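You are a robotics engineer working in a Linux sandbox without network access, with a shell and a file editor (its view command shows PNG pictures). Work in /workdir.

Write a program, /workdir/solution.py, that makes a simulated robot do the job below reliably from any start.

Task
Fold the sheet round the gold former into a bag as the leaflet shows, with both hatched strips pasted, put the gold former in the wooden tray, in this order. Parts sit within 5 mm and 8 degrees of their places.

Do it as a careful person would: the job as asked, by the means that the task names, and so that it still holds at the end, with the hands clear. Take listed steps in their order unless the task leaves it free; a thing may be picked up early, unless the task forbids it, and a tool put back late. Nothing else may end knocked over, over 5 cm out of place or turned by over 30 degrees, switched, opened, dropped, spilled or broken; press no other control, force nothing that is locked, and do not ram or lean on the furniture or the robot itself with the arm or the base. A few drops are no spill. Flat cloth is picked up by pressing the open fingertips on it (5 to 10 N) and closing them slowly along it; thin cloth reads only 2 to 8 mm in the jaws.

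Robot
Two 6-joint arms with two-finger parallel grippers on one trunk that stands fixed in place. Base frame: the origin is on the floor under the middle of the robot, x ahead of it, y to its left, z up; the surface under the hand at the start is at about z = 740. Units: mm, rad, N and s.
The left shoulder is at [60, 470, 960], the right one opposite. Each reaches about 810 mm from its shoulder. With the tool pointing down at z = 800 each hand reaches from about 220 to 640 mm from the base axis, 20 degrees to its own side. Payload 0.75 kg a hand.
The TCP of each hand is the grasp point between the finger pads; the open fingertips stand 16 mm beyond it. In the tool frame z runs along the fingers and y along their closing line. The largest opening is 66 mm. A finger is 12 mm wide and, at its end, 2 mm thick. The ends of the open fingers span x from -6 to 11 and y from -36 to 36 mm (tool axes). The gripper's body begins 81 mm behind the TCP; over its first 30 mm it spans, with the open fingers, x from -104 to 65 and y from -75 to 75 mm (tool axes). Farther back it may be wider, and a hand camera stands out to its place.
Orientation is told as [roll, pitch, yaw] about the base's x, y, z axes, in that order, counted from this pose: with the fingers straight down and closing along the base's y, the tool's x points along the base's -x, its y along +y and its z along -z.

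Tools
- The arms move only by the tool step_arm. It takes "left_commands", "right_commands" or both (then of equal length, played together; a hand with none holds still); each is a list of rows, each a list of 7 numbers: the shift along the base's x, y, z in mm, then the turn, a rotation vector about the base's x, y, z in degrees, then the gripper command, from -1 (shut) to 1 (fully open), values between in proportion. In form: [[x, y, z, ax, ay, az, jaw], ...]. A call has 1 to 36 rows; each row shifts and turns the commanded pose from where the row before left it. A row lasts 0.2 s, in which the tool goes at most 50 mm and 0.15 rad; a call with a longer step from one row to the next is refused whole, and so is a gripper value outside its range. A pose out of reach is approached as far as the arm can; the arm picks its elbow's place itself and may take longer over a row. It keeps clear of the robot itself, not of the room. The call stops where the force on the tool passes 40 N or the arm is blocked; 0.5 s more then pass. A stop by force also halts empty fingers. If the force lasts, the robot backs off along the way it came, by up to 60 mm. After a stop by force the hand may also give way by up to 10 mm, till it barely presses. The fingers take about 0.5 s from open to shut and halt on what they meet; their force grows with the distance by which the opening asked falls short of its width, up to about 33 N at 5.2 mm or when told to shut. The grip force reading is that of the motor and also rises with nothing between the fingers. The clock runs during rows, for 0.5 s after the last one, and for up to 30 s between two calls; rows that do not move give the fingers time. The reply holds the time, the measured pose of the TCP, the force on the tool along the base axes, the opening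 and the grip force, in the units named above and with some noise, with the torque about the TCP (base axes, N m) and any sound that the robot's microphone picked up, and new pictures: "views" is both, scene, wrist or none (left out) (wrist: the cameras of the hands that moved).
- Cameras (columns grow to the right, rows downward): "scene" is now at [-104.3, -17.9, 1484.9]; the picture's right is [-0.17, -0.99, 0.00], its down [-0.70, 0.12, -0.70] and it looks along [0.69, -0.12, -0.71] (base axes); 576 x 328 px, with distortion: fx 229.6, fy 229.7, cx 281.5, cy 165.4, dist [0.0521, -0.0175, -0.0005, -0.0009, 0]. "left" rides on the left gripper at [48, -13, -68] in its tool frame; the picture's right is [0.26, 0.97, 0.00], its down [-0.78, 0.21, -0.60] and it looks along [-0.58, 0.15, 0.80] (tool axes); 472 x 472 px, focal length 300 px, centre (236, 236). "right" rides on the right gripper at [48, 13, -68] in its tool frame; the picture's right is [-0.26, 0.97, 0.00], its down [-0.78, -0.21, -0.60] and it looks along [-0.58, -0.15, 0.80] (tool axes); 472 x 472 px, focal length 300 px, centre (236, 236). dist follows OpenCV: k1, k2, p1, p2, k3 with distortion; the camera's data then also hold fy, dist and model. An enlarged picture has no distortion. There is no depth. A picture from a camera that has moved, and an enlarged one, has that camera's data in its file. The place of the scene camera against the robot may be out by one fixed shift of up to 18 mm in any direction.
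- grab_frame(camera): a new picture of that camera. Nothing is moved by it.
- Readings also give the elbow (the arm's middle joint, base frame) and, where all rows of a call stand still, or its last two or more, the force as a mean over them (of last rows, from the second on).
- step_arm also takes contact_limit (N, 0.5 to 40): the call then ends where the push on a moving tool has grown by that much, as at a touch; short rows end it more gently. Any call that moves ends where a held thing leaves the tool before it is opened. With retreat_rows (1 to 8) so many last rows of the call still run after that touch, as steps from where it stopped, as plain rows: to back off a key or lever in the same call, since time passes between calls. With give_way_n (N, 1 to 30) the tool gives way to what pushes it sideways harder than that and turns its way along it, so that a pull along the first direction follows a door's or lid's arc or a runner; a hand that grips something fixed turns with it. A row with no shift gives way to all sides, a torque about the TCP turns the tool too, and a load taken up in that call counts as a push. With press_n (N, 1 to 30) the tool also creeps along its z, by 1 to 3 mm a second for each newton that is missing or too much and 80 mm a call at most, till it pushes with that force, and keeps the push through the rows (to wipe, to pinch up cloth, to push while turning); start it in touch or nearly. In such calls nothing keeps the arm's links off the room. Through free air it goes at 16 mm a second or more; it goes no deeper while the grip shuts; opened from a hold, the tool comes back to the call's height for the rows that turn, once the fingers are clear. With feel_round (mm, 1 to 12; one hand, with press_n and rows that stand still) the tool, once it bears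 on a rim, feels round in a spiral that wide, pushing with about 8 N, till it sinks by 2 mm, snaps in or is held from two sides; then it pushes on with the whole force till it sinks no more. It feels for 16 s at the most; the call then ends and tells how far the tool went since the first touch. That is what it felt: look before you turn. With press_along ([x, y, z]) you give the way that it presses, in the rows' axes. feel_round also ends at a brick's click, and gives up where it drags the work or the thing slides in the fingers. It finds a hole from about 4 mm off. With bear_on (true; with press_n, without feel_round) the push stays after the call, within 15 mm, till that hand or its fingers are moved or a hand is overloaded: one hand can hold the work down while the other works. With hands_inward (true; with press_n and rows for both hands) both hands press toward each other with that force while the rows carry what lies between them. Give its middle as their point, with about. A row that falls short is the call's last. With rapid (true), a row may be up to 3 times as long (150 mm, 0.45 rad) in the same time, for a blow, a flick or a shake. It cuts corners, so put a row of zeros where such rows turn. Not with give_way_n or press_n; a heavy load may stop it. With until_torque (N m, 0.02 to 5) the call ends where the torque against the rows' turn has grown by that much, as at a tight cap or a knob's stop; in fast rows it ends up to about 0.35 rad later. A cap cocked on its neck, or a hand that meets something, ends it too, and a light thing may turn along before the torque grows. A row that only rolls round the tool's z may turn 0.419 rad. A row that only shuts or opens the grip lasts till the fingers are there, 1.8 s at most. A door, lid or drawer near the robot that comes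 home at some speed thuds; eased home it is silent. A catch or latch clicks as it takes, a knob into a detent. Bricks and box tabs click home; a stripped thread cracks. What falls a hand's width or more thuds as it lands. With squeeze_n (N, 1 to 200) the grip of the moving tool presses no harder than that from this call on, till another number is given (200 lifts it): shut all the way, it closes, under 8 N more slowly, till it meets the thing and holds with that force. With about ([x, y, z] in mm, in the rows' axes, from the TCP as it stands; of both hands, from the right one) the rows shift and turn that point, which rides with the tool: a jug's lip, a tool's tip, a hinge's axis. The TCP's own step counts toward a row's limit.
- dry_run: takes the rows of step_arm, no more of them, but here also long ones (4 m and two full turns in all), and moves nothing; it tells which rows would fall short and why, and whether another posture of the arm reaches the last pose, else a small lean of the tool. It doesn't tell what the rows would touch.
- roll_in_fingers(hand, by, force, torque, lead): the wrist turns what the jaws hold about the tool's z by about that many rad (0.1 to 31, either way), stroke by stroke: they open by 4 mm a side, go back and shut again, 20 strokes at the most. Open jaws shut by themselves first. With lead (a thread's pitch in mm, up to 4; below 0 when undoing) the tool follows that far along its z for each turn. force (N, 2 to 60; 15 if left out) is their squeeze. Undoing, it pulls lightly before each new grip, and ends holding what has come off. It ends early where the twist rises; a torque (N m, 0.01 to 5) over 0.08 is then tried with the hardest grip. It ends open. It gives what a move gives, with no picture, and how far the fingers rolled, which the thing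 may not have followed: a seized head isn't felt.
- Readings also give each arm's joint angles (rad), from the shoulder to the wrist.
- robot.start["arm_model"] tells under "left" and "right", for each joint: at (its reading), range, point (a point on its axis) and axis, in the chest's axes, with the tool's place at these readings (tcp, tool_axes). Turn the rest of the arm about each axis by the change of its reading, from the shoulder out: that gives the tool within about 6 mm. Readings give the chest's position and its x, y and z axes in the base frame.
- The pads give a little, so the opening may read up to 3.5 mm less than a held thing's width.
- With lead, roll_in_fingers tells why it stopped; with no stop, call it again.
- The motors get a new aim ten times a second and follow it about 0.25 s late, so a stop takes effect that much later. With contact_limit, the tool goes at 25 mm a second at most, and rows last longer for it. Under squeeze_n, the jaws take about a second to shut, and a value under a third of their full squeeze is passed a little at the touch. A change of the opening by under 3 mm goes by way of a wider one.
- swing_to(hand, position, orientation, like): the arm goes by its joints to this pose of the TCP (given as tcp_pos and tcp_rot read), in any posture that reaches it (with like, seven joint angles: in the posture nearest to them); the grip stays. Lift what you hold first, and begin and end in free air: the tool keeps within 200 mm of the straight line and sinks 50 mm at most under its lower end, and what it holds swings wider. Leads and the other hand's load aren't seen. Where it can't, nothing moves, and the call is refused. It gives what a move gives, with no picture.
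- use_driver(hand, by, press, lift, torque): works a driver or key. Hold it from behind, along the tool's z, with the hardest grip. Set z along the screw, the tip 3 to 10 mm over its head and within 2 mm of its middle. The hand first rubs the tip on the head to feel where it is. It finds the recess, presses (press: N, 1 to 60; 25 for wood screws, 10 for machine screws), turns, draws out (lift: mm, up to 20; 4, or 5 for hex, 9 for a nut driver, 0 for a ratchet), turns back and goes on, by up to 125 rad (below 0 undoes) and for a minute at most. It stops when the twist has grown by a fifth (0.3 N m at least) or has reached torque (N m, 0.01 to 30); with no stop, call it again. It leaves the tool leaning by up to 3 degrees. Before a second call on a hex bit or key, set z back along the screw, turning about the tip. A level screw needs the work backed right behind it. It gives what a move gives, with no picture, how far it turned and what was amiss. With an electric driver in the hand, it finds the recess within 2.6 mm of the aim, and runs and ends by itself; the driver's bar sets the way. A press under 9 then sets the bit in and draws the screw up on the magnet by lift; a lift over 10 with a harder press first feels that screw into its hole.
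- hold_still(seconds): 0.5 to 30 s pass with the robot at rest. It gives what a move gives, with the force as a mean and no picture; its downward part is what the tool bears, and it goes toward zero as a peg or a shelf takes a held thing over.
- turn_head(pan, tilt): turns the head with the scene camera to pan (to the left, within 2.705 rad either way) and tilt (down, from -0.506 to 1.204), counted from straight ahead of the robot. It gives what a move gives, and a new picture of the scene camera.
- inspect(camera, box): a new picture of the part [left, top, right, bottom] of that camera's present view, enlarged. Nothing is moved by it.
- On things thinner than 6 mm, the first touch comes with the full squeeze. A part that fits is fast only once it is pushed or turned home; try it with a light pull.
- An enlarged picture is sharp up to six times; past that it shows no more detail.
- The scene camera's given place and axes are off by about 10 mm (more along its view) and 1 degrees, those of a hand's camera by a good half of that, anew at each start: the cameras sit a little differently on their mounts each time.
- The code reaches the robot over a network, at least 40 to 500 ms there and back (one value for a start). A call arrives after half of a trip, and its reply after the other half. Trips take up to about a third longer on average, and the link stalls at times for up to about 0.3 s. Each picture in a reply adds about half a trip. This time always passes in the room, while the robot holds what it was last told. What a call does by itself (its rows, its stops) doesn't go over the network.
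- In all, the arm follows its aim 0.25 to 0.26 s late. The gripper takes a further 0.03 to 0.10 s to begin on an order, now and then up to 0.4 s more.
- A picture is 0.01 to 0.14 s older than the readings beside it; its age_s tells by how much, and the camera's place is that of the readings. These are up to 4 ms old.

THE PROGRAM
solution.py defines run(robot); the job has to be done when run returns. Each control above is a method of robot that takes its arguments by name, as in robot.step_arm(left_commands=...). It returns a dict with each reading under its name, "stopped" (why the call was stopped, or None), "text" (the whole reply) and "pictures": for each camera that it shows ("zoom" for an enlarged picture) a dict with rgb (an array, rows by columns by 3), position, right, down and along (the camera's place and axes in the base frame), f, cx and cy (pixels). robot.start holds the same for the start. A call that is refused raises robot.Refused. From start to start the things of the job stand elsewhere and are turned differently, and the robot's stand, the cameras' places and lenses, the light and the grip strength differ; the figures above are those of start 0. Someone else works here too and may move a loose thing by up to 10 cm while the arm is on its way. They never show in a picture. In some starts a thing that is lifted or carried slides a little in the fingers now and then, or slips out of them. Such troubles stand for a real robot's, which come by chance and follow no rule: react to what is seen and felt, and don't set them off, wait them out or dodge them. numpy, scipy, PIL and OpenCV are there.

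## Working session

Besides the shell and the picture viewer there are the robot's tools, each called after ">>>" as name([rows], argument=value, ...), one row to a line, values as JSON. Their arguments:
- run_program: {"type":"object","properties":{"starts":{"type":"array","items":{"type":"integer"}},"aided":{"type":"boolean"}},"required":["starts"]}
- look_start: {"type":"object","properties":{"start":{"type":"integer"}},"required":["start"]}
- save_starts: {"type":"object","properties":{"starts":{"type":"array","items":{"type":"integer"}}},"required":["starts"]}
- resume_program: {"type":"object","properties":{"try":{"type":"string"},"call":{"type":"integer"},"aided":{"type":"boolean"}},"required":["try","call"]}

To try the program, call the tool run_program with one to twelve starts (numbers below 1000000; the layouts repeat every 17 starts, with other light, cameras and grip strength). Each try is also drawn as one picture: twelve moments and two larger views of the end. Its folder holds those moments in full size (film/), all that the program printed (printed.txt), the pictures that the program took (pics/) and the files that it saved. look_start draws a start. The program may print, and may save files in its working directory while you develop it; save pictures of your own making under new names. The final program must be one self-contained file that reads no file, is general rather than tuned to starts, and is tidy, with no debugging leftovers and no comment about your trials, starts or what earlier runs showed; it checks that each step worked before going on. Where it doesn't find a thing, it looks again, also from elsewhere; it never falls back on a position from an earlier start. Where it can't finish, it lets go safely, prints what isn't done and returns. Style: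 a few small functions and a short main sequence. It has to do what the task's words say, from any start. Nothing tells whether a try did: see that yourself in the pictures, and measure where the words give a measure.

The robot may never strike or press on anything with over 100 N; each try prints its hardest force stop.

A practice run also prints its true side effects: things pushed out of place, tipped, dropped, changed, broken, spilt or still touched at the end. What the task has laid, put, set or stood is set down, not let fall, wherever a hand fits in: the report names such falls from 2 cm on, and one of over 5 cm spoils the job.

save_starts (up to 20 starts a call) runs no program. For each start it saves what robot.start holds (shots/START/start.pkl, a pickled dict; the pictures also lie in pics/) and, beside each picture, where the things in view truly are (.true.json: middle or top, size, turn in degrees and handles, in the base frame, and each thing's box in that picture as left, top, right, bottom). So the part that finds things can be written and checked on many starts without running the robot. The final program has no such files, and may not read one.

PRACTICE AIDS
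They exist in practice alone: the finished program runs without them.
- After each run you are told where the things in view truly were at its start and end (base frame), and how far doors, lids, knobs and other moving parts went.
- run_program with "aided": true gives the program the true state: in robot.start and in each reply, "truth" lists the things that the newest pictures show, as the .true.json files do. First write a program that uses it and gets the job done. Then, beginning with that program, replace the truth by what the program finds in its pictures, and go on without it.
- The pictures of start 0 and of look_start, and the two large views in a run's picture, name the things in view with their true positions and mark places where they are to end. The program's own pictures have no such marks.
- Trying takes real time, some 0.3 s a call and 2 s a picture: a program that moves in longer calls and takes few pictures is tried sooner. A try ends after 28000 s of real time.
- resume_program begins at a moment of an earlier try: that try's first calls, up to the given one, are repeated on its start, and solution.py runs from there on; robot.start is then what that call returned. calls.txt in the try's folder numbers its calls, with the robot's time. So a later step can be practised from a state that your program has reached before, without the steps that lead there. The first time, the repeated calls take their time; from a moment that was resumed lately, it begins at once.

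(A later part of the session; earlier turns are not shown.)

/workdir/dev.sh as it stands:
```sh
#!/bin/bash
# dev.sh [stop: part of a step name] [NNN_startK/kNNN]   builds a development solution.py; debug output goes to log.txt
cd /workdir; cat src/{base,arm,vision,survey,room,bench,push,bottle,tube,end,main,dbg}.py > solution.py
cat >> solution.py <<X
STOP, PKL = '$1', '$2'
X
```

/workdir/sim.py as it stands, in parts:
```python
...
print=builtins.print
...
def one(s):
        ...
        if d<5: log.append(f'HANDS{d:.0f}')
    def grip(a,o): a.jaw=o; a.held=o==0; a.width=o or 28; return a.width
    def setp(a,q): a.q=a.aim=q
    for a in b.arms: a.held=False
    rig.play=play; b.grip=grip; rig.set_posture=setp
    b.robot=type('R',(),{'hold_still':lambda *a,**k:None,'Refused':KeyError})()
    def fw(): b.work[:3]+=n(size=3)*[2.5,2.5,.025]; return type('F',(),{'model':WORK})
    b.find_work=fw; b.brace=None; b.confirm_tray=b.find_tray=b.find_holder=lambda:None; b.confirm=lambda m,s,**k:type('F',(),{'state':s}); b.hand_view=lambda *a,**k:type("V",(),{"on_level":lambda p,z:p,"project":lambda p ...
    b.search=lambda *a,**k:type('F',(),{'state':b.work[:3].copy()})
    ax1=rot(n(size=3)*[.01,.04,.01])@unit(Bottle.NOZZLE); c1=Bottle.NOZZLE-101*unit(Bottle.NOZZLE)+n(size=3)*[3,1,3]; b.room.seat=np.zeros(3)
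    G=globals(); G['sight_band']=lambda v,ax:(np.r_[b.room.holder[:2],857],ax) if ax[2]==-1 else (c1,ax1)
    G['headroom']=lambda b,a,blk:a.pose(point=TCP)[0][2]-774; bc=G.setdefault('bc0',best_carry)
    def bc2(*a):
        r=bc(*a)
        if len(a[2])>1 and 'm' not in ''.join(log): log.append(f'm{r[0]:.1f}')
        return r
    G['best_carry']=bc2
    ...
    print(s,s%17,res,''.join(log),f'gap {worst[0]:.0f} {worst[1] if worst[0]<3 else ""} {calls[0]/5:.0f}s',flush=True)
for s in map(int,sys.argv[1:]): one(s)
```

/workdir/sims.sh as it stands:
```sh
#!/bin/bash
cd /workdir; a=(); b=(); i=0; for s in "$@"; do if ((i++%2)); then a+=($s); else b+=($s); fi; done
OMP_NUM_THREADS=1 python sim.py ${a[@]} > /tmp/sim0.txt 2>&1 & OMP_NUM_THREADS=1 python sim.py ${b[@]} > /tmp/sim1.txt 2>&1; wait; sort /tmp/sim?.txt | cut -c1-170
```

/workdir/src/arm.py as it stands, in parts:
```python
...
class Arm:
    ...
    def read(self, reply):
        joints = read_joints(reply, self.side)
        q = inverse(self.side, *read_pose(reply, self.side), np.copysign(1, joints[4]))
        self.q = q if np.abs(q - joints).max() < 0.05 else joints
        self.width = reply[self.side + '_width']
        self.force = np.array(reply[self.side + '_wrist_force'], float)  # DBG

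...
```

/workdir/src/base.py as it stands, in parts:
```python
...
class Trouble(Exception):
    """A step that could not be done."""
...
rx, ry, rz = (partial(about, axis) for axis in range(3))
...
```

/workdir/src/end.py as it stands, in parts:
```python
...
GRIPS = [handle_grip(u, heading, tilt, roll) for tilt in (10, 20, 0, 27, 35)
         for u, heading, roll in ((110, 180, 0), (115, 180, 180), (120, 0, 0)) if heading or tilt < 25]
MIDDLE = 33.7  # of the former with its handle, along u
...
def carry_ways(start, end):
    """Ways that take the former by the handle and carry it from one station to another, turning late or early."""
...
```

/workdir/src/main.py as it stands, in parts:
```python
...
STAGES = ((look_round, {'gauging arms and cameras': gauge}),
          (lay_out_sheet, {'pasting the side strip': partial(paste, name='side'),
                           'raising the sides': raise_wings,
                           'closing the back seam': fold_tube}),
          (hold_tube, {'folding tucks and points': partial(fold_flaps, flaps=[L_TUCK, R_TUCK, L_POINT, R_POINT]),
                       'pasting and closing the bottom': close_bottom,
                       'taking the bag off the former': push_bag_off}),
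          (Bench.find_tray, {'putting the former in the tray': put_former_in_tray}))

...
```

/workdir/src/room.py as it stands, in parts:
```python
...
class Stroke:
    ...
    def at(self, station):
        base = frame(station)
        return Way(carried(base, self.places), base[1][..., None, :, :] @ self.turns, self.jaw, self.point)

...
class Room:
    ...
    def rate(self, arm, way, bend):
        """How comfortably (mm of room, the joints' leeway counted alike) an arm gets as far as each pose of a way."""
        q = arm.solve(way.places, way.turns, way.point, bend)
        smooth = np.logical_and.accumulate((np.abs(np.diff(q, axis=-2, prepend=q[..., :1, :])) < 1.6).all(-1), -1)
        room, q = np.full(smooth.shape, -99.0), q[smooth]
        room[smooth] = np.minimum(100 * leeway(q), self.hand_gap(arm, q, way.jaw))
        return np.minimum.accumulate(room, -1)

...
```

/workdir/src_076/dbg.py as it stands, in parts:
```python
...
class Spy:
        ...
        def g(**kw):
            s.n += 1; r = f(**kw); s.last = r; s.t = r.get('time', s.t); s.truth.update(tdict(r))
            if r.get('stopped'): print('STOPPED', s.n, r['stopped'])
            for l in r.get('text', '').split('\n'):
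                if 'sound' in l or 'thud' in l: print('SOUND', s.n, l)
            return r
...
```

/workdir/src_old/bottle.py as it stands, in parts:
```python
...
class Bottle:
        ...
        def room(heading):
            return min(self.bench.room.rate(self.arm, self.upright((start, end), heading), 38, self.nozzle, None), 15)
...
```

```bash
cd /workdir; cat > t.py <<'E'
import sys
src=open('sim.py').read(); exec(src[:src.index('for s in map')])
import builtins
def pf(b):
    G['B']=b; raise Trouble('x')
G=globals(); STAGES[-1][1]['putting the former in the tray']=pf
one(int(sys.argv[1])); b=B
tray=b.room.tray; former=b.work[:3]; print(tray*[1,1,57.3],b.room.holder,b.room.back,former*[1,1,57.3], b.left.errors[:6]*57.3,b.right.errors[:6]*57.3)
ends = [np.r_[tray[:2] - MIDDLE * rz(yaw)[:2, 0], yaw] for yaw in (tray[YAW] + np.pi, tray[YAW])]
for arm in b.arms:
  for bend in (1,-1):
    print(arm.side,bend,'start',np.array([b.room.rate(arm,g.at(former),bend)[-1] for g in GRIPS]).round())
    for e in ends:
        print('   end',round(e[2]*57.3),np.array([b.room.rate(arm,g.at(e)+4*Z,bend)[-1] for g in GRIPS]).round())
        print('   way',round(e[2]*57.3),np.array([b.room.rate(arm,w,bend)[-1] for w in carry_ways(former,e)]).reshape(3,-1).max(0).round())
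E
python t.py 429
```

```text
429 4 FAIL x pf p[344 177   4]ppppp[414 151 -71][414 151 -71] gap -1 left:fold_flaps/<genexpr>/<genexpr>/fold_flap/follow/move 502s
[396.6 -83.5  -4.9] [429.4 426.    0. ] 540 [413.7 150.9 -70.7] [ 0.7  0.6 -1.7  0.5  2.7 -2.3] [-1.1 -0.1  0.5  1.8  1.9 -8. ]
left 1 start [-99. -99.  25. -99. -99.  30.  11.   7.   1. -99. -99. -99. -99.]
   end 175 [  9.   9. -99.  15.  -6. -99. -99. -99. -99.  14. -12.  14. -18.]
   way 175 [-99. -99. -99. -99. -99. -99. -99. -99. -99. -99. -99. -99. -99.]
   end -5 [-99. -99. -99. -99. -99. -99. -99. -99. -99. -99. -99. -99. -99.]
   way -5 [-99. -99. -99. -99. -99. -99. -99. -99. -99. -99. -99. -99. -99.]
left -1 start [-99. -99. -99. -99. -99.   1. -99. -99. -99. -99. -99. -99. -99.]
   end 175 [  5.   5. -99.  15.  -6. -99. -99. -99. -99.  14. -12.  14. -18.]
   way 175 [-99. -99. -99. -99. -99. -99. -99. -99. -99. -99. -99. -99. -99.]
   end -5 [-99. -99. -99. -99. -99. -99. -99. -99. -99. -99. -99. -99. -99.]
   way -5 [-99. -99. -99. -99. -99. -99. -99. -99. -99. -99. -99. -99. -99.]
right 1 start [-99. -99. -99. -99. -99. -99. -99. -99. -99. -99. -99. -99.   0.]
   end 175 [ 16.   5.  16.  15. -10.  15.  17.  17.  17.  14. -15.  14. -19.]
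   way 175 [-99. -99. -99. -99. -99. -99. -99. -99. -99. -99. -99. -99. -99.]
   end -5 [  4. -99.  15. -99. -99.  15.  17.  15.  16. -99. -99. -99. -99.]
   way -5 [-99. -99. -99. -99. -99. -99. -99. -99. -99. -99. -99. -99. -99.]
right -1 start [-99. -99. -99. -99. -99. -99. -99. -99. -99. -99. -99. -99.   0.]
   end 175 [ 11.   7. -99.  15. -10.   9. -99. -99. -99.  14. -14.  14. -18.]
   way 175 [-99. -99. -99. -99. -99. -99. -99. -99. -99. -99. -99. -99. -99.]
   end -5 [-99. -99. -99. -99. -99.  15. -99. -99. -99. -99. -99. -99. -99.]
   way -5 [-99. -99. -99. -99. -99. -99. -99. -99. -99. -99. -99. -99. -99.]
```

```bash
cd /workdir; python - <<'E'
s=open('sim.py').read()
s=s.replace("b.search=lambda *a,**k:type('F',(),{'state':b.work[:3].copy()})","b.search=lambda *a,**k:type('F',(),{'state':a[2][:3].copy()+n(size=3)*[2,2,.02]})")
open('sim.py','w').write(s)
E
./sims.sh 429 446; ./dev.sh; tail -2 solution.py
```

```text
429 4 ok p[344 177   4]ppppp[414 151 -71][414 151 -71]m-98.5 gap -1 left:fold_flaps/<genexpr>/<genexpr>/fold_flap/follow/move 569s
446 4 ok p[343 182   9]pp[393 165 -75][393 165 -75]m6.5 gap -7 left:close_bottom/fold_flaps/<genexpr>/<genexpr>/fold_flap/follow/move 482s
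    return v
STOP, PKL = '', ''
```

>>> run_program(starts=[210,211,212,213,214,215], aided=true)

```text
start 210: the program ran to its end; ended at 763 s after 368 calls; force stops 0; side effects: none; picture: runs/083_start210/film.png
truly, at the start (base frame, mm): white scored sheet middle [387.0, 247.0, 740.0], turned -149.0 degrees; gold former middle [405.0, 219.0, 765.0], turned -149.0 degrees; tray top [366.0, -133.0, 745.0], turned -86.0 degrees; paste bottle middle [330.0, 480.0, 821.0], turned -90.0 degrees; wooden tray middle [366.0, -133.0, 750.0], turned -86.0 degrees; white scored sheet left point flap middle [447.0, 394.0, 759.0], turned to -0.0 degrees (shut 90.0, open 0.0); white scored sheet left tuck flap middle [404.0, 365.0, 745.0], turned to -0.0 degrees (shut 90.0, open 0.0); white scored sheet left back flap middle [498.0, 312.0, 760.0], turned to 6.4 degrees (shut 90.0, open 0.0); white scored sheet bottom flap middle [335.0, 335.0, 748.0], turned to 19.9 degrees (shut 90.0, open 0.0); white scored sheet left side flap middle [452.0, 284.0, 745.0], turned to 11.4 degrees (shut 90.0, open 0.0); white scored sheet right back flap middle [277.0, 180.0, 760.0], turned to 6.4 degrees (shut 90.0, open 0.0); white scored sheet right side flap middle [323.0, 208.0, 746.0], turned to 11.4 degrees (shut 90.0, open 0.0); white scored sheet right tuck flap middle [276.0, 288.0, 746.0], turned to -0.0 degrees (shut 90.0, open 0.0); leaflet middle [651.0, 198.0, 873.0], turned -89.0 degrees; white scored sheet right point flap middle [229.0, 264.0, 759.0], turned to -0.0 degrees (shut 90.0, open 0.0); finished printed bag middle [710.0, -130.0, 820.0], turned -98.0 degrees
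truly, at the end (base frame, mm): white scored sheet middle [408.0, 297.0, 740.0], turned -179.0 degrees; gold former middle [365.0, -130.0, 769.0], turned 95.0 degrees; paste bottle middle [329.0, 480.0, 821.0], turned -90.0 degrees; white scored sheet right point flap middle [385.0, 377.0, 776.0], turned to 89.9 degrees (shut 90.0, open 0.0); white scored sheet left point flap middle [427.0, 378.0, 774.0], turned to 89.5 degrees (shut 90.0, open 0.0); white scored sheet right tuck flap middle [370.0, 376.0, 766.0], turned to 89.2 degrees (shut 90.0, open 0.0); white scored sheet bottom flap middle [407.0, 379.0, 763.0], turned to 90.5 degrees (shut 90.0, open 0.0); white scored sheet left tuck flap middle [443.0, 377.0, 765.0], turned to 89.0 degrees (shut 90.0, open 0.0); white scored sheet right back flap middle [389.0, 296.0, 791.0], turned to 90.3 degrees (shut 90.0, open 0.0); white scored sheet left back flap middle [426.0, 297.0, 790.0], turned to 89.7 degrees (shut 90.0, open 0.0); white scored sheet right side flap middle [358.0, 295.0, 766.0], turned to 90.5 degrees (shut 90.0, open 0.0); white scored sheet left side flap middle [457.0, 297.0, 766.0], turned to 91.1 degrees (shut 90.0, open 0.0); finished printed bag middle [680.0, -280.0, 820.0], turned -107.0 degrees
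truly, parts that move: white scored sheet left point flap turns from 90 (shut) to 0 (open) degrees: -0 at the start, -0 to 90.6 on the way, 89.5 at the end; white scored sheet left tuck flap turns from 90 (shut) to 0 (open) degrees: -0 at the start, -0 to 89.9 on the way, 89 at the end; white scored sheet left back flap turns from 90 (shut) to 0 (open) degrees: 6.4 at the start, 6.4 to 89.7 on the way, 89.7 at the end; white scored sheet bottom flap turns from 90 (shut) to 0 (open) degrees: 19.9 at the start, 16.4 to 90.5 on the way, 90.5 at the end; white scored sheet left side flap turns from 90 (shut) to 0 (open) degrees: 11.4 at the start, 11.4 to 91.4 on the way, 91.1 at the end; white scored sheet right back flap turns from 90 (shut) to 0 (open) degrees: 6.4 at the start, 5.2 to 90.5 on the way, 90.3 at the end; white scored sheet right side flap turns from 90 (shut) to 0 (open) degrees: 11.4 at the start, 9.3 to 91.1 on the way, 90.5 at the end; white scored sheet right tuck flap turns from 90 (shut) to 0 (open) degrees: -0 at the start, -0 to 89.8 on the way, 89.2 at the end
The bag is done

start 211: the program ran to its end; ended at 936 s after 474 calls; force stops 0; side effects: none; picture: runs/083_start211/film.png
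truly, at the start (base frame, mm): white scored sheet middle [419.0, 119.0, 740.0], turned -147.0 degrees; gold former middle [437.0, 91.0, 765.0], turned -147.0 degrees; tray top [532.0, -175.0, 745.0], turned -90.0 degrees; white scored sheet right back flap middle [310.0, 49.0, 760.0], turned to 6.4 degrees (shut 90.0, open 0.0); white scored sheet bottom flap middle [364.0, 206.0, 748.0], turned to 19.9 degrees (shut 90.0, open 0.0); white scored sheet left tuck flap middle [432.0, 237.0, 745.0], turned to -0.0 degrees (shut 90.0, open 0.0); white scored sheet right tuck flap middle [306.0, 157.0, 746.0], turned to -0.0 degrees (shut 90.0, open 0.0); white scored sheet left point flap middle [474.0, 268.0, 759.0], turned to -0.0 degrees (shut 90.0, open 0.0); white scored sheet right point flap middle [260.0, 132.0, 759.0], turned to -0.0 degrees (shut 90.0, open 0.0); white scored sheet right side flap middle [356.0, 78.0, 746.0], turned to 11.4 degrees (shut 90.0, open 0.0); paste bottle middle [480.0, 430.0, 821.0], turned -90.0 degrees; wooden tray middle [532.0, -175.0, 750.0], turned -90.0 degrees; white scored sheet left side flap middle [482.0, 158.0, 745.0], turned to 11.4 degrees (shut 90.0, open 0.0); white scored sheet left back flap middle [527.0, 187.0, 760.0], turned to 6.4 degrees (shut 90.0, open 0.0)
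truly, at the end (base frame, mm): white scored sheet middle [412.0, 289.0, 740.0], turned -171.0 degrees; gold former middle [456.0, 76.0, 764.0], turned -175.0 degrees; tray top [532.0, -175.0, 745.0], turned -90.0 degrees; paste bottle middle [480.0, 430.0, 821.0], turned -86.0 degrees; white scored sheet right point flap middle [378.0, 365.0, 776.0], turned to 90.6 degrees (shut 90.0, open 0.0); white scored sheet left point flap middle [420.0, 371.0, 774.0], turned to 90.7 degrees (shut 90.0, open 0.0); white scored sheet left tuck flap middle [435.0, 372.0, 765.0], turned to 90.0 degrees (shut 90.0, open 0.0); white scored sheet bottom flap middle [399.0, 369.0, 763.0], turned to 90.5 degrees (shut 90.0, open 0.0); white scored sheet right tuck flap middle [364.0, 361.0, 766.0], turned to 89.9 degrees (shut 90.0, open 0.0); white scored sheet right back flap middle [392.0, 285.0, 792.0], turned to 90.5 degrees (shut 90.0, open 0.0); white scored sheet left back flap middle [430.0, 291.0, 790.0], turned to 89.3 degrees (shut 90.0, open 0.0); white scored sheet left side flap middle [461.0, 295.0, 766.0], turned to 91.5 degrees (shut 90.0, open 0.0); white scored sheet right side flap middle [362.0, 280.0, 766.0], turned to 90.2 degrees (shut 90.0, open 0.0)
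truly, parts that move: white scored sheet right back flap turns from 90 (shut) to 0 (open) degrees: 6.4 at the start, 5.1 to 90.7 on the way, 90.5 at the end; white scored sheet bottom flap turns from 90 (shut) to 0 (open) degrees: 19.9 at the start, 16.5 to 90.5 on the way, 90.5 at the end; white scored sheet left tuck flap turns from 90 (shut) to 0 (open) degrees: -0 at the start, -0 to 90 on the way, 90 at the end; white scored sheet right tuck flap turns from 90 (shut) to 0 (open) degrees: -0 at the start, -0 to 89.9 on the way, 89.9 at the end; white scored sheet left point flap turns from 90 (shut) to 0 (open) degrees: -0 at the start, -0 to 90.7 on the way, 90.7 at the end; white scored sheet right point flap turns from 90 (shut) to 0 (open) degrees: -0 at the start, -0 to 90.6 on the way, 90.6 at the end; white scored sheet right side flap turns from 90 (shut) to 0 (open) degrees: 11.4 at the start, 10.2 to 90.2 on the way, 90.2 at the end; white scored sheet left side flap turns from 90 (shut) to 0 (open) degrees: 11.4 at the start, 11.4 to 91.7 on the way, 91.5 at the end
Trouble while putting the former in the tray: the tray has been moved
Trouble while putting the former in the tray: the tray has been moved
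Trouble while putting the former in the tray: the tray has been moved
Trouble while putting the former in the tray: the tray has been moved
Not done

start 212: the program ran to its end; ended at 707 s after 350 calls; force stops 0; side effects: none; picture: runs/083_start212/film.png
truly, at the start (base frame, mm): white scored sheet middle [408.0, 120.0, 740.0], turned 107.0 degrees; gold former middle [376.0, 110.0, 765.0], turned 107.0 degrees; tray top [405.0, -125.0, 745.0], turned -86.0 degrees; white scored sheet right back flap middle [369.0, 243.0, 760.0], turned to 6.4 degrees (shut 90.0, open 0.0); white scored sheet right point flap middle [462.0, 270.0, 759.0], turned to -0.0 degrees (shut 90.0, open 0.0); paste bottle middle [380.0, 430.0, 821.0], turned -90.0 degrees; white scored sheet right tuck flap middle [474.0, 219.0, 746.0], turned to -0.0 degrees (shut 90.0, open 0.0); white scored sheet right side flap middle [384.0, 191.0, 746.0], turned to 11.4 degrees (shut 90.0, open 0.0); white scored sheet bottom flap middle [506.0, 150.0, 748.0], turned to 19.9 degrees (shut 90.0, open 0.0); leaflet middle [687.0, 233.0, 873.0], turned -95.0 degrees; white scored sheet left tuck flap middle [518.0, 76.0, 745.0], turned to -0.0 degrees (shut 90.0, open 0.0); white scored sheet left side flap middle [429.0, 48.0, 745.0], turned to 11.4 degrees (shut 90.0, open 0.0); white scored sheet left back flap middle [446.0, -3.0, 760.0], turned to 6.4 degrees (shut 90.0, open 0.0); wooden tray middle [405.0, -125.0, 750.0], turned -86.0 degrees; white scored sheet left point flap middle [537.0, 28.0, 759.0], turned to -0.0 degrees (shut 90.0, open 0.0)
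truly, at the end (base frame, mm): white scored sheet middle [337.0, 277.0, 740.0], turned -177.0 degrees; gold former middle [409.0, -125.0, 769.0], turned 93.0 degrees; paste bottle middle [380.0, 432.0, 821.0], turned -88.0 degrees; white scored sheet left point flap middle [353.0, 358.0, 774.0], turned to 90.0 degrees (shut 90.0, open 0.0); white scored sheet left tuck flap middle [368.0, 358.0, 765.0], turned to 89.2 degrees (shut 90.0, open 0.0); white scored sheet right point flap middle [311.0, 356.0, 776.0], turned to 90.0 degrees (shut 90.0, open 0.0); white scored sheet bottom flap middle [332.0, 358.0, 763.0], turned to 90.5 degrees (shut 90.0, open 0.0); white scored sheet left back flap middle [355.0, 277.0, 790.0], turned to 89.3 degrees (shut 90.0, open 0.0); white scored sheet right tuck flap middle [296.0, 354.0, 766.0], turned to 89.2 degrees (shut 90.0, open 0.0); white scored sheet right back flap middle [317.0, 275.0, 792.0], turned to 90.1 degrees (shut 90.0, open 0.0); white scored sheet left side flap middle [386.0, 279.0, 766.0], turned to 91.5 degrees (shut 90.0, open 0.0); white scored sheet right side flap middle [287.0, 273.0, 766.0], turned to 90.2 degrees (shut 90.0, open 0.0)
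truly, parts that move: white scored sheet right back flap turns from 90 (shut) to 0 (open) degrees: 6.4 at the start, 5.9 to 90.3 on the way, 90.1 at the end; white scored sheet right point flap turns from 90 (shut) to 0 (open) degrees: -0 at the start, -0 to 90.6 on the way, 90 at the end; white scored sheet right tuck flap turns from 90 (shut) to 0 (open) degrees: -0 at the start, -0 to 89.8 on the way, 89.2 at the end; white scored sheet right side flap turns from 90 (shut) to 0 (open) degrees: 11.4 at the start, 10.5 to 90.4 on the way, 90.2 at the end; white scored sheet bottom flap turns from 90 (shut) to 0 (open) degrees: 19.9 at the start, 16.4 to 90.5 on the way, 90.5 at the end; white scored sheet left tuck flap turns from 90 (shut) to 0 (open) degrees: -0 at the start, -0 to 89.9 on the way, 89.2 at the end; white scored sheet left side flap turns from 90 (shut) to 0 (open) degrees: 11.4 at the start, 11.4 to 91.7 on the way, 91.5 at the end; white scored sheet left back flap turns from 90 (shut) to 0 (open) degrees: 6.4 at the start, 6.4 to 89.5 on the way, 89.3 at the end
The bag is done

start 213: the program ran to its end; ended at 787 s after 367 calls; force stops 0; side effects: none; picture: runs/083_start213/film.png
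truly, at the start (base frame, mm): white scored sheet middle [359.0, 3.0, 740.0], turned 106.0 degrees; gold former middle [327.0, -6.0, 765.0], turned 106.0 degrees; tray top [470.0, -242.0, 745.0], turned -96.0 degrees; white scored sheet right back flap middle [323.0, 127.0, 760.0], turned to 6.4 degrees (shut 90.0, open 0.0); wooden tray middle [470.0, -242.0, 750.0], turned -96.0 degrees; white scored sheet right point flap middle [417.0, 152.0, 759.0], turned to -0.0 degrees (shut 90.0, open 0.0); white scored sheet right side flap middle [337.0, 75.0, 746.0], turned to 11.4 degrees (shut 90.0, open 0.0); paste bottle middle [380.0, 330.0, 821.0], turned -90.0 degrees; white scored sheet right tuck flap middle [427.0, 100.0, 746.0], turned to -0.0 degrees (shut 90.0, open 0.0); white scored sheet left back flap middle [392.0, -120.0, 760.0], turned to 6.4 degrees (shut 90.0, open 0.0); white scored sheet bottom flap middle [458.0, 31.0, 748.0], turned to 19.9 degrees (shut 90.0, open 0.0); white scored sheet left point flap middle [485.0, -93.0, 759.0], turned to -0.0 degrees (shut 90.0, open 0.0); white scored sheet left side flap middle [378.0, -69.0, 745.0], turned to 11.4 degrees (shut 90.0, open 0.0); white scored sheet left tuck flap middle [468.0, -44.0, 745.0], turned to -0.0 degrees (shut 90.0, open 0.0); leaflet middle [648.0, 83.0, 873.0], turned -95.0 degrees; finished printed bag middle [760.0, -280.0, 820.0], turned -98.0 degrees
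truly, at the end (base frame, mm): white scored sheet middle [332.0, 182.0, 740.0], turned -155.0 degrees; gold former middle [473.0, -243.0, 769.0], turned 84.0 degrees; paste bottle middle [379.0, 330.0, 821.0], turned -90.0 degrees; white scored sheet left point flap middle [318.0, 264.0, 774.0], turned to 89.5 degrees (shut 90.0, open 0.0); white scored sheet left tuck flap middle [332.0, 269.0, 765.0], turned to 89.0 degrees (shut 90.0, open 0.0); white scored sheet right point flap middle [280.0, 246.0, 776.0], turned to 89.9 degrees (shut 90.0, open 0.0); white scored sheet bottom flap middle [298.0, 256.0, 763.0], turned to 90.5 degrees (shut 90.0, open 0.0); white scored sheet left back flap middle [350.0, 189.0, 790.0], turned to 90.7 degrees (shut 90.0, open 0.0); white scored sheet right tuck flap middle [266.0, 238.0, 766.0], turned to 89.2 degrees (shut 90.0, open 0.0); white scored sheet left side flap middle [378.0, 202.0, 766.0], turned to 90.1 degrees (shut 90.0, open 0.0); wooden tray middle [470.0, -242.0, 750.0], turned -96.0 degrees; white scored sheet right back flap middle [316.0, 173.0, 791.0], turned to 89.4 degrees (shut 90.0, open 0.0); finished printed bag middle [730.0, -430.0, 820.0], turned -107.0 degrees
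truly, parts that move: white scored sheet right back flap turns from 90 (shut) to 0 (open) degrees: 6.4 at the start, 6 to 89.4 on the way, 89.4 at the end; white scored sheet right point flap turns from 90 (shut) to 0 (open) degrees: -0 at the start, -0 to 90.6 on the way, 89.9 at the end; white scored sheet right side flap turns from 90 (shut) to 0 (open) degrees: 11.4 at the start, 10.5 to 91.7 on the way, 91.5 at the end; white scored sheet right tuck flap turns from 90 (shut) to 0 (open) degrees: -0 at the start, -0 to 89.9 on the way, 89.2 at the end; white scored sheet left back flap turns from 90 (shut) to 0 (open) degrees: 6.4 at the start, 6.4 to 90.9 on the way, 90.7 at the end; white scored sheet bottom flap turns from 90 (shut) to 0 (open) degrees: 19.9 at the start, 16.2 to 90.5 on the way, 90.5 at the end; white scored sheet left point flap turns from 90 (shut) to 0 (open) degrees: -0 at the start, -0 to 90.6 on the way, 89.5 at the end; white scored sheet left side flap turns from 90 (shut) to 0 (open) degrees: 11.4 at the start, 11.4 to 90.9 on the way, 90.1 at the end
The bag is done

start 214: the program ran to its end; ended at 803 s after 361 calls; force stops 0; side effects: none; picture: runs/083_start214/film.png
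truly, at the start (base frame, mm): white scored sheet middle [481.0, 98.0, 740.0], turned 125.0 degrees; gold former middle [453.0, 79.0, 765.0], turned 125.0 degrees; tray top [450.0, -181.0, 745.0], turned -87.0 degrees; white scored sheet right back flap middle [405.0, 203.0, 760.0], turned to 6.4 degrees (shut 90.0, open 0.0); wooden tray middle [450.0, -181.0, 750.0], turned -87.0 degrees; white scored sheet right side flap middle [436.0, 159.0, 746.0], turned to 11.4 degrees (shut 90.0, open 0.0); white scored sheet right point flap middle [485.0, 257.0, 759.0], turned to -0.0 degrees (shut 90.0, open 0.0); paste bottle middle [480.0, 380.0, 821.0], turned -90.0 degrees; white scored sheet right tuck flap middle [512.0, 213.0, 746.0], turned to -0.0 degrees (shut 90.0, open 0.0); white scored sheet left back flap middle [554.0, -7.0, 760.0], turned to 6.4 degrees (shut 90.0, open 0.0); white scored sheet left side flap middle [523.0, 37.0, 745.0], turned to 11.4 degrees (shut 90.0, open 0.0); white scored sheet bottom flap middle [564.0, 157.0, 748.0], turned to 19.9 degrees (shut 90.0, open 0.0); white scored sheet left tuck flap middle [599.0, 91.0, 745.0], turned to -0.0 degrees (shut 90.0, open 0.0); white scored sheet left point flap middle [632.0, 51.0, 759.0], turned to -0.0 degrees (shut 90.0, open 0.0)
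truly, at the end (base frame, mm): white scored sheet middle [381.0, 247.0, 740.0], turned -178.0 degrees; gold former middle [452.0, -179.0, 769.0], turned 94.0 degrees; tray top [450.0, -181.0, 745.0], turned -87.0 degrees; paste bottle middle [480.0, 380.0, 821.0], turned -90.0 degrees; white scored sheet left point flap middle [399.0, 328.0, 774.0], turned to 89.5 degrees (shut 90.0, open 0.0); white scored sheet right point flap middle [357.0, 326.0, 776.0], turned to 90.0 degrees (shut 90.0, open 0.0); white scored sheet left tuck flap middle [415.0, 327.0, 765.0], turned to 89.0 degrees (shut 90.0, open 0.0); white scored sheet bottom flap middle [379.0, 328.0, 763.0], turned to 90.5 degrees (shut 90.0, open 0.0); white scored sheet right tuck flap middle [342.0, 325.0, 766.0], turned to 89.2 degrees (shut 90.0, open 0.0); white scored sheet left back flap middle [400.0, 247.0, 790.0], turned to 89.3 degrees (shut 90.0, open 0.0); white scored sheet right back flap middle [362.0, 245.0, 791.0], turned to 90.7 degrees (shut 90.0, open 0.0); white scored sheet left side flap middle [431.0, 247.0, 766.0], turned to 91.5 degrees (shut 90.0, open 0.0); white scored sheet right side flap middle [331.0, 244.0, 766.0], turned to 90.2 degrees (shut 90.0, open 0.0)
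truly, parts that move: white scored sheet right back flap turns from 90 (shut) to 0 (open) degrees: 6.4 at the start, 5.9 to 91 on the way, 90.7 at the end; white scored sheet right side flap turns from 90 (shut) to 0 (open) degrees: 11.4 at the start, 10.5 to 90.2 on the way, 90.2 at the end; white scored sheet right point flap turns from 90 (shut) to 0 (open) degrees: -0 at the start, -0 to 90.6 on the way, 90 at the end; white scored sheet right tuck flap turns from 90 (shut) to 0 (open) degrees: -0 at the start, -0 to 89.8 on the way, 89.2 at the end; white scored sheet left back flap turns from 90 (shut) to 0 (open) degrees: 6.4 at the start, 6.4 to 89.3 on the way, 89.3 at the end; white scored sheet left side flap turns from 90 (shut) to 0 (open) degrees: 11.4 at the start, 11.4 to 91.7 on the way, 91.5 at the end; white scored sheet bottom flap turns from 90 (shut) to 0 (open) degrees: 19.9 at the start, 16.5 to 90.5 on the way, 90.5 at the end; white scored sheet left tuck flap turns from 90 (shut) to 0 (open) degrees: -0 at the start, -0 to 89.9 on the way, 89 at the end
The bag is done

start 215: the program ran to its end; ended at 945 s after 409 calls; force stops 0; side effects: none; picture: runs/083_start215/film.png
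truly, at the start (base frame, mm): white scored sheet middle [330.0, 203.0, 740.0], turned -97.0 degrees; gold former middle [363.0, 199.0, 765.0], turned -97.0 degrees; tray top [395.0, -82.0, 745.0], turned -72.0 degrees; paste bottle middle [380.0, 430.0, 821.0], turned -90.0 degrees; white scored sheet right back flap middle [315.0, 75.0, 760.0], turned to 6.4 degrees (shut 90.0, open 0.0); white scored sheet right point flap middle [219.0, 89.0, 759.0], turned to -0.0 degrees (shut 90.0, open 0.0); white scored sheet right side flap middle [322.0, 129.0, 746.0], turned to 11.4 degrees (shut 90.0, open 0.0); white scored sheet right tuck flap middle [229.0, 140.0, 746.0], turned to -0.0 degrees (shut 90.0, open 0.0); white scored sheet left back flap middle [347.0, 330.0, 760.0], turned to 6.4 degrees (shut 90.0, open 0.0); wooden tray middle [395.0, -82.0, 750.0], turned -72.0 degrees; white scored sheet left side flap middle [341.0, 277.0, 745.0], turned to 11.4 degrees (shut 90.0, open 0.0); white scored sheet left point flap middle [251.0, 340.0, 759.0], turned to -0.0 degrees (shut 90.0, open 0.0); white scored sheet bottom flap middle [228.0, 216.0, 748.0], turned to 19.9 degrees (shut 90.0, open 0.0); white scored sheet left tuck flap middle [248.0, 289.0, 745.0], turned to -0.0 degrees (shut 90.0, open 0.0); leaflet middle [725.0, 116.0, 873.0], turned -92.0 degrees
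truly, at the end (base frame, mm): white scored sheet middle [419.0, 289.0, 740.0], turned 150.0 degrees; gold former middle [398.0, -82.0, 769.0], turned 108.0 degrees
truly, parts that move: white scored sheet right back flap turns from 90 (shut) to 0 (open) degrees: 6.4 at the start, 5.4 to 90.9 on the way, 90.7 at the end; white scored sheet right point flap turns from 90 (shut) to 0 (open) degrees: -0 at the start, -0 to 90.4 on the way, 88.5 at the end; white scored sheet right side flap turns from 90 (shut) to 0 (open) degrees: 11.4 at the start, 9.6 to 90.4 on the way, 90.3 at the end; white scored sheet right tuck flap turns from 90 (shut) to 0 (open) degrees: -0 at the start, -0 to 89.7 on the way, 88.6 at the end; white scored sheet left back flap turns from 90 (shut) to 0 (open) degrees: 6.4 at the start, 6.4 to 89.5 on the way, 89.4 at the end; white scored sheet left side flap turns from 90 (shut) to 0 (open) degrees: 11.4 at the start, 11.4 to 91.7 on the way, 91.4 at the end; white scored sheet left point flap turns from 90 (shut) to 0 (open) degrees: -0 at the start, -0 to 90.5 on the way, 88.6 at the end; white scored sheet bottom flap turns from 90 (shut) to 0 (open) degrees: 19.9 at the start, 16.4 to 88.4 on the way, 88.4 at the end
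The bag is done
```

```bash
cd /workdir; grep -n -A60 '== find_tray' runs/083_start211/log.txt | head -48 | cut -c1-200; for r in runs/083_*; do echo $r $(grep 'tray bare' $r/log.txt | awk '{printf "%.3f ", $3}'); done; ls runs/083_start211/pics | tail -20
```

```text
160:== find_tray t=698 92 89 90 90 90 90 91 91 90 | sheet [-181.6    3.9    0. ] 1 t0 | former [-1.3  4.4 -1. ] -1 t0   (328)
161-   search former 0.93 [431.7 107.3 -85. ] fit 1.0 104 [433.1 109.3 -83.1]
162-   confirm 1.0 103 [0.1 0.  0.1]
163-   confirm 1.0 99 [-0.   0.5 -0.5]
164-   hang 0 2 14432 31 (5, 27.0) [447.3  -2.9 794.5]
165-   hang 0 2 14391 38 (5, 33.0) [459.4 -42.5 801.7]
166-   hang 4 0 14725 34 (5, 33.0) [463.1 -85.7 800.9]
167-   hang 0 2 14602 38 (5, 33.0) [ 461.1 -124.2  800.9]
168-   hang 0 0 14750 37 (5, 32.0) [ 454.1 -154.1  799.5]
169-   hang 0 0 10742 39 (5, 33.0) [ 447.8 -171.5  801.5]
170-   hang 0 0 509 37 (5, 32.0) [ 452.1 -178.1  799.7]
171-   confirm 0.82 63 [-0.3  0.  -0. ]
172-   tray bare 0.10188971157033927
173-Trouble while putting the former in the tray: the tray has been moved
174-Traceback (most recent call last):
175-  File "solution.py", line 1864, in carry_out
176-    steps[left[0]](bench)
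177-    ~~~~~~~~~~~~~~^^^^^^^
178-  File "solution.py", line 1806, in put_former_in_tray
179-    carry_former(bench, former, ends)
180-    ~~~~~~~~~~~~^^^^^^^^^^^^^^^^^^^^^
181-  File "solution.py", line 1784, in carry_former
182-    bench.confirm_tray()
183-    ~~~~~~~~~~~~~~~~~~^^
184-  File "solution.py", line 1065, in confirm_tray
185-    raise Trouble('the tray has been moved')
186-<run_path>.Trouble: the tray has been moved
187-
188-TROUBLE t=745 92 89 90 90 90 90 91 91 90 | sheet [-181.6    3.9    0. ] 1 t0 | former [-2.   6.5  9. ] -2 t1   (357)
189-   search tray 0.97 [ 528.4 -177.2    0. ] fit 1.0 127 [ 530.7 -176.2    0.4]
190:== find_tray t=756 92 89 90 90 90 90 91 91 90 | sheet [-181.6    3.9    0. ] 1 t0 | former [-2.   6.5 -1. ] -2 t0   (364)
191-   search former 0.93 [434.1 107.8 -85. ] fit 1.0 104 [435.3 110.  -83.8]
192-   confirm 1.0 102 [ 0.   0.1 -0. ]
193-   confirm 1.0 99 [0.6 0.6 0.2]
194-   hang 0 2 14514 34 (5, 30.0) [448.   -0.4 799. ]
195-   hang 4 -2 14592 30 (5, 29.0) [458.9 -42.9 798. ]
196-   hang 0 2 14236 45 (5, 40.0) [460.1 -41.2 810. ]
197-   hang 4 -2 14700 43 (5, 41.0) [462.9 -84.6 810.3]
198-   hang 0 0 14828 47 (5, 41.0) [ 462.9 -122.   810.9]
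199-   hang 0 0 14676 44 (5, 40.0) [ 452.4 -153.9  808.9]
200-   hang 0 0 10497 45 (5, 40.0) [ 448.7 -170.7  809.7]
201-   hang 0 0 341 40 (4, 36.0) [ 452.4 -178.3  804.9]
202-   confirm 0.83 65 [-0.4  0.1 -0.1]
203-   tray bare 0.10250569476082004
204-Trouble while putting the former in the tray: the tray has been moved
205-Traceback (most recent call last):
206-  File "solution.py", line 1864, in carry_out
207-    steps[left[0]](bench)
runs/083_start210 0.000 0.000 0.000 0.000 0.000 0.030
runs/083_start211 0.000 0.000 0.000 0.000 0.102 0.103 0.103 0.104
runs/083_start212 0.000 0.000 0.000 0.000 0.061
runs/083_start213 0.007 0.000 0.000 0.000 0.000 0.022
runs/083_start214 0.000 0.000 0.000 0.000 0.037
runs/083_start215 0.000 0.000 0.000 0.000 0.000 0.000
500_zoom.json
500_zoom.png
502_zoom.json
502_zoom.png
504_zoom.json
504_zoom.png
506_zoom.json
506_zoom.png
508_zoom.json
508_zoom.png
510_zoom.json
510_zoom.png
512_zoom.json
512_zoom.png
514_zoom.json
514_zoom.png
515_zoom.json
515_zoom.png
519_zoom.json
519_zoom.png
```

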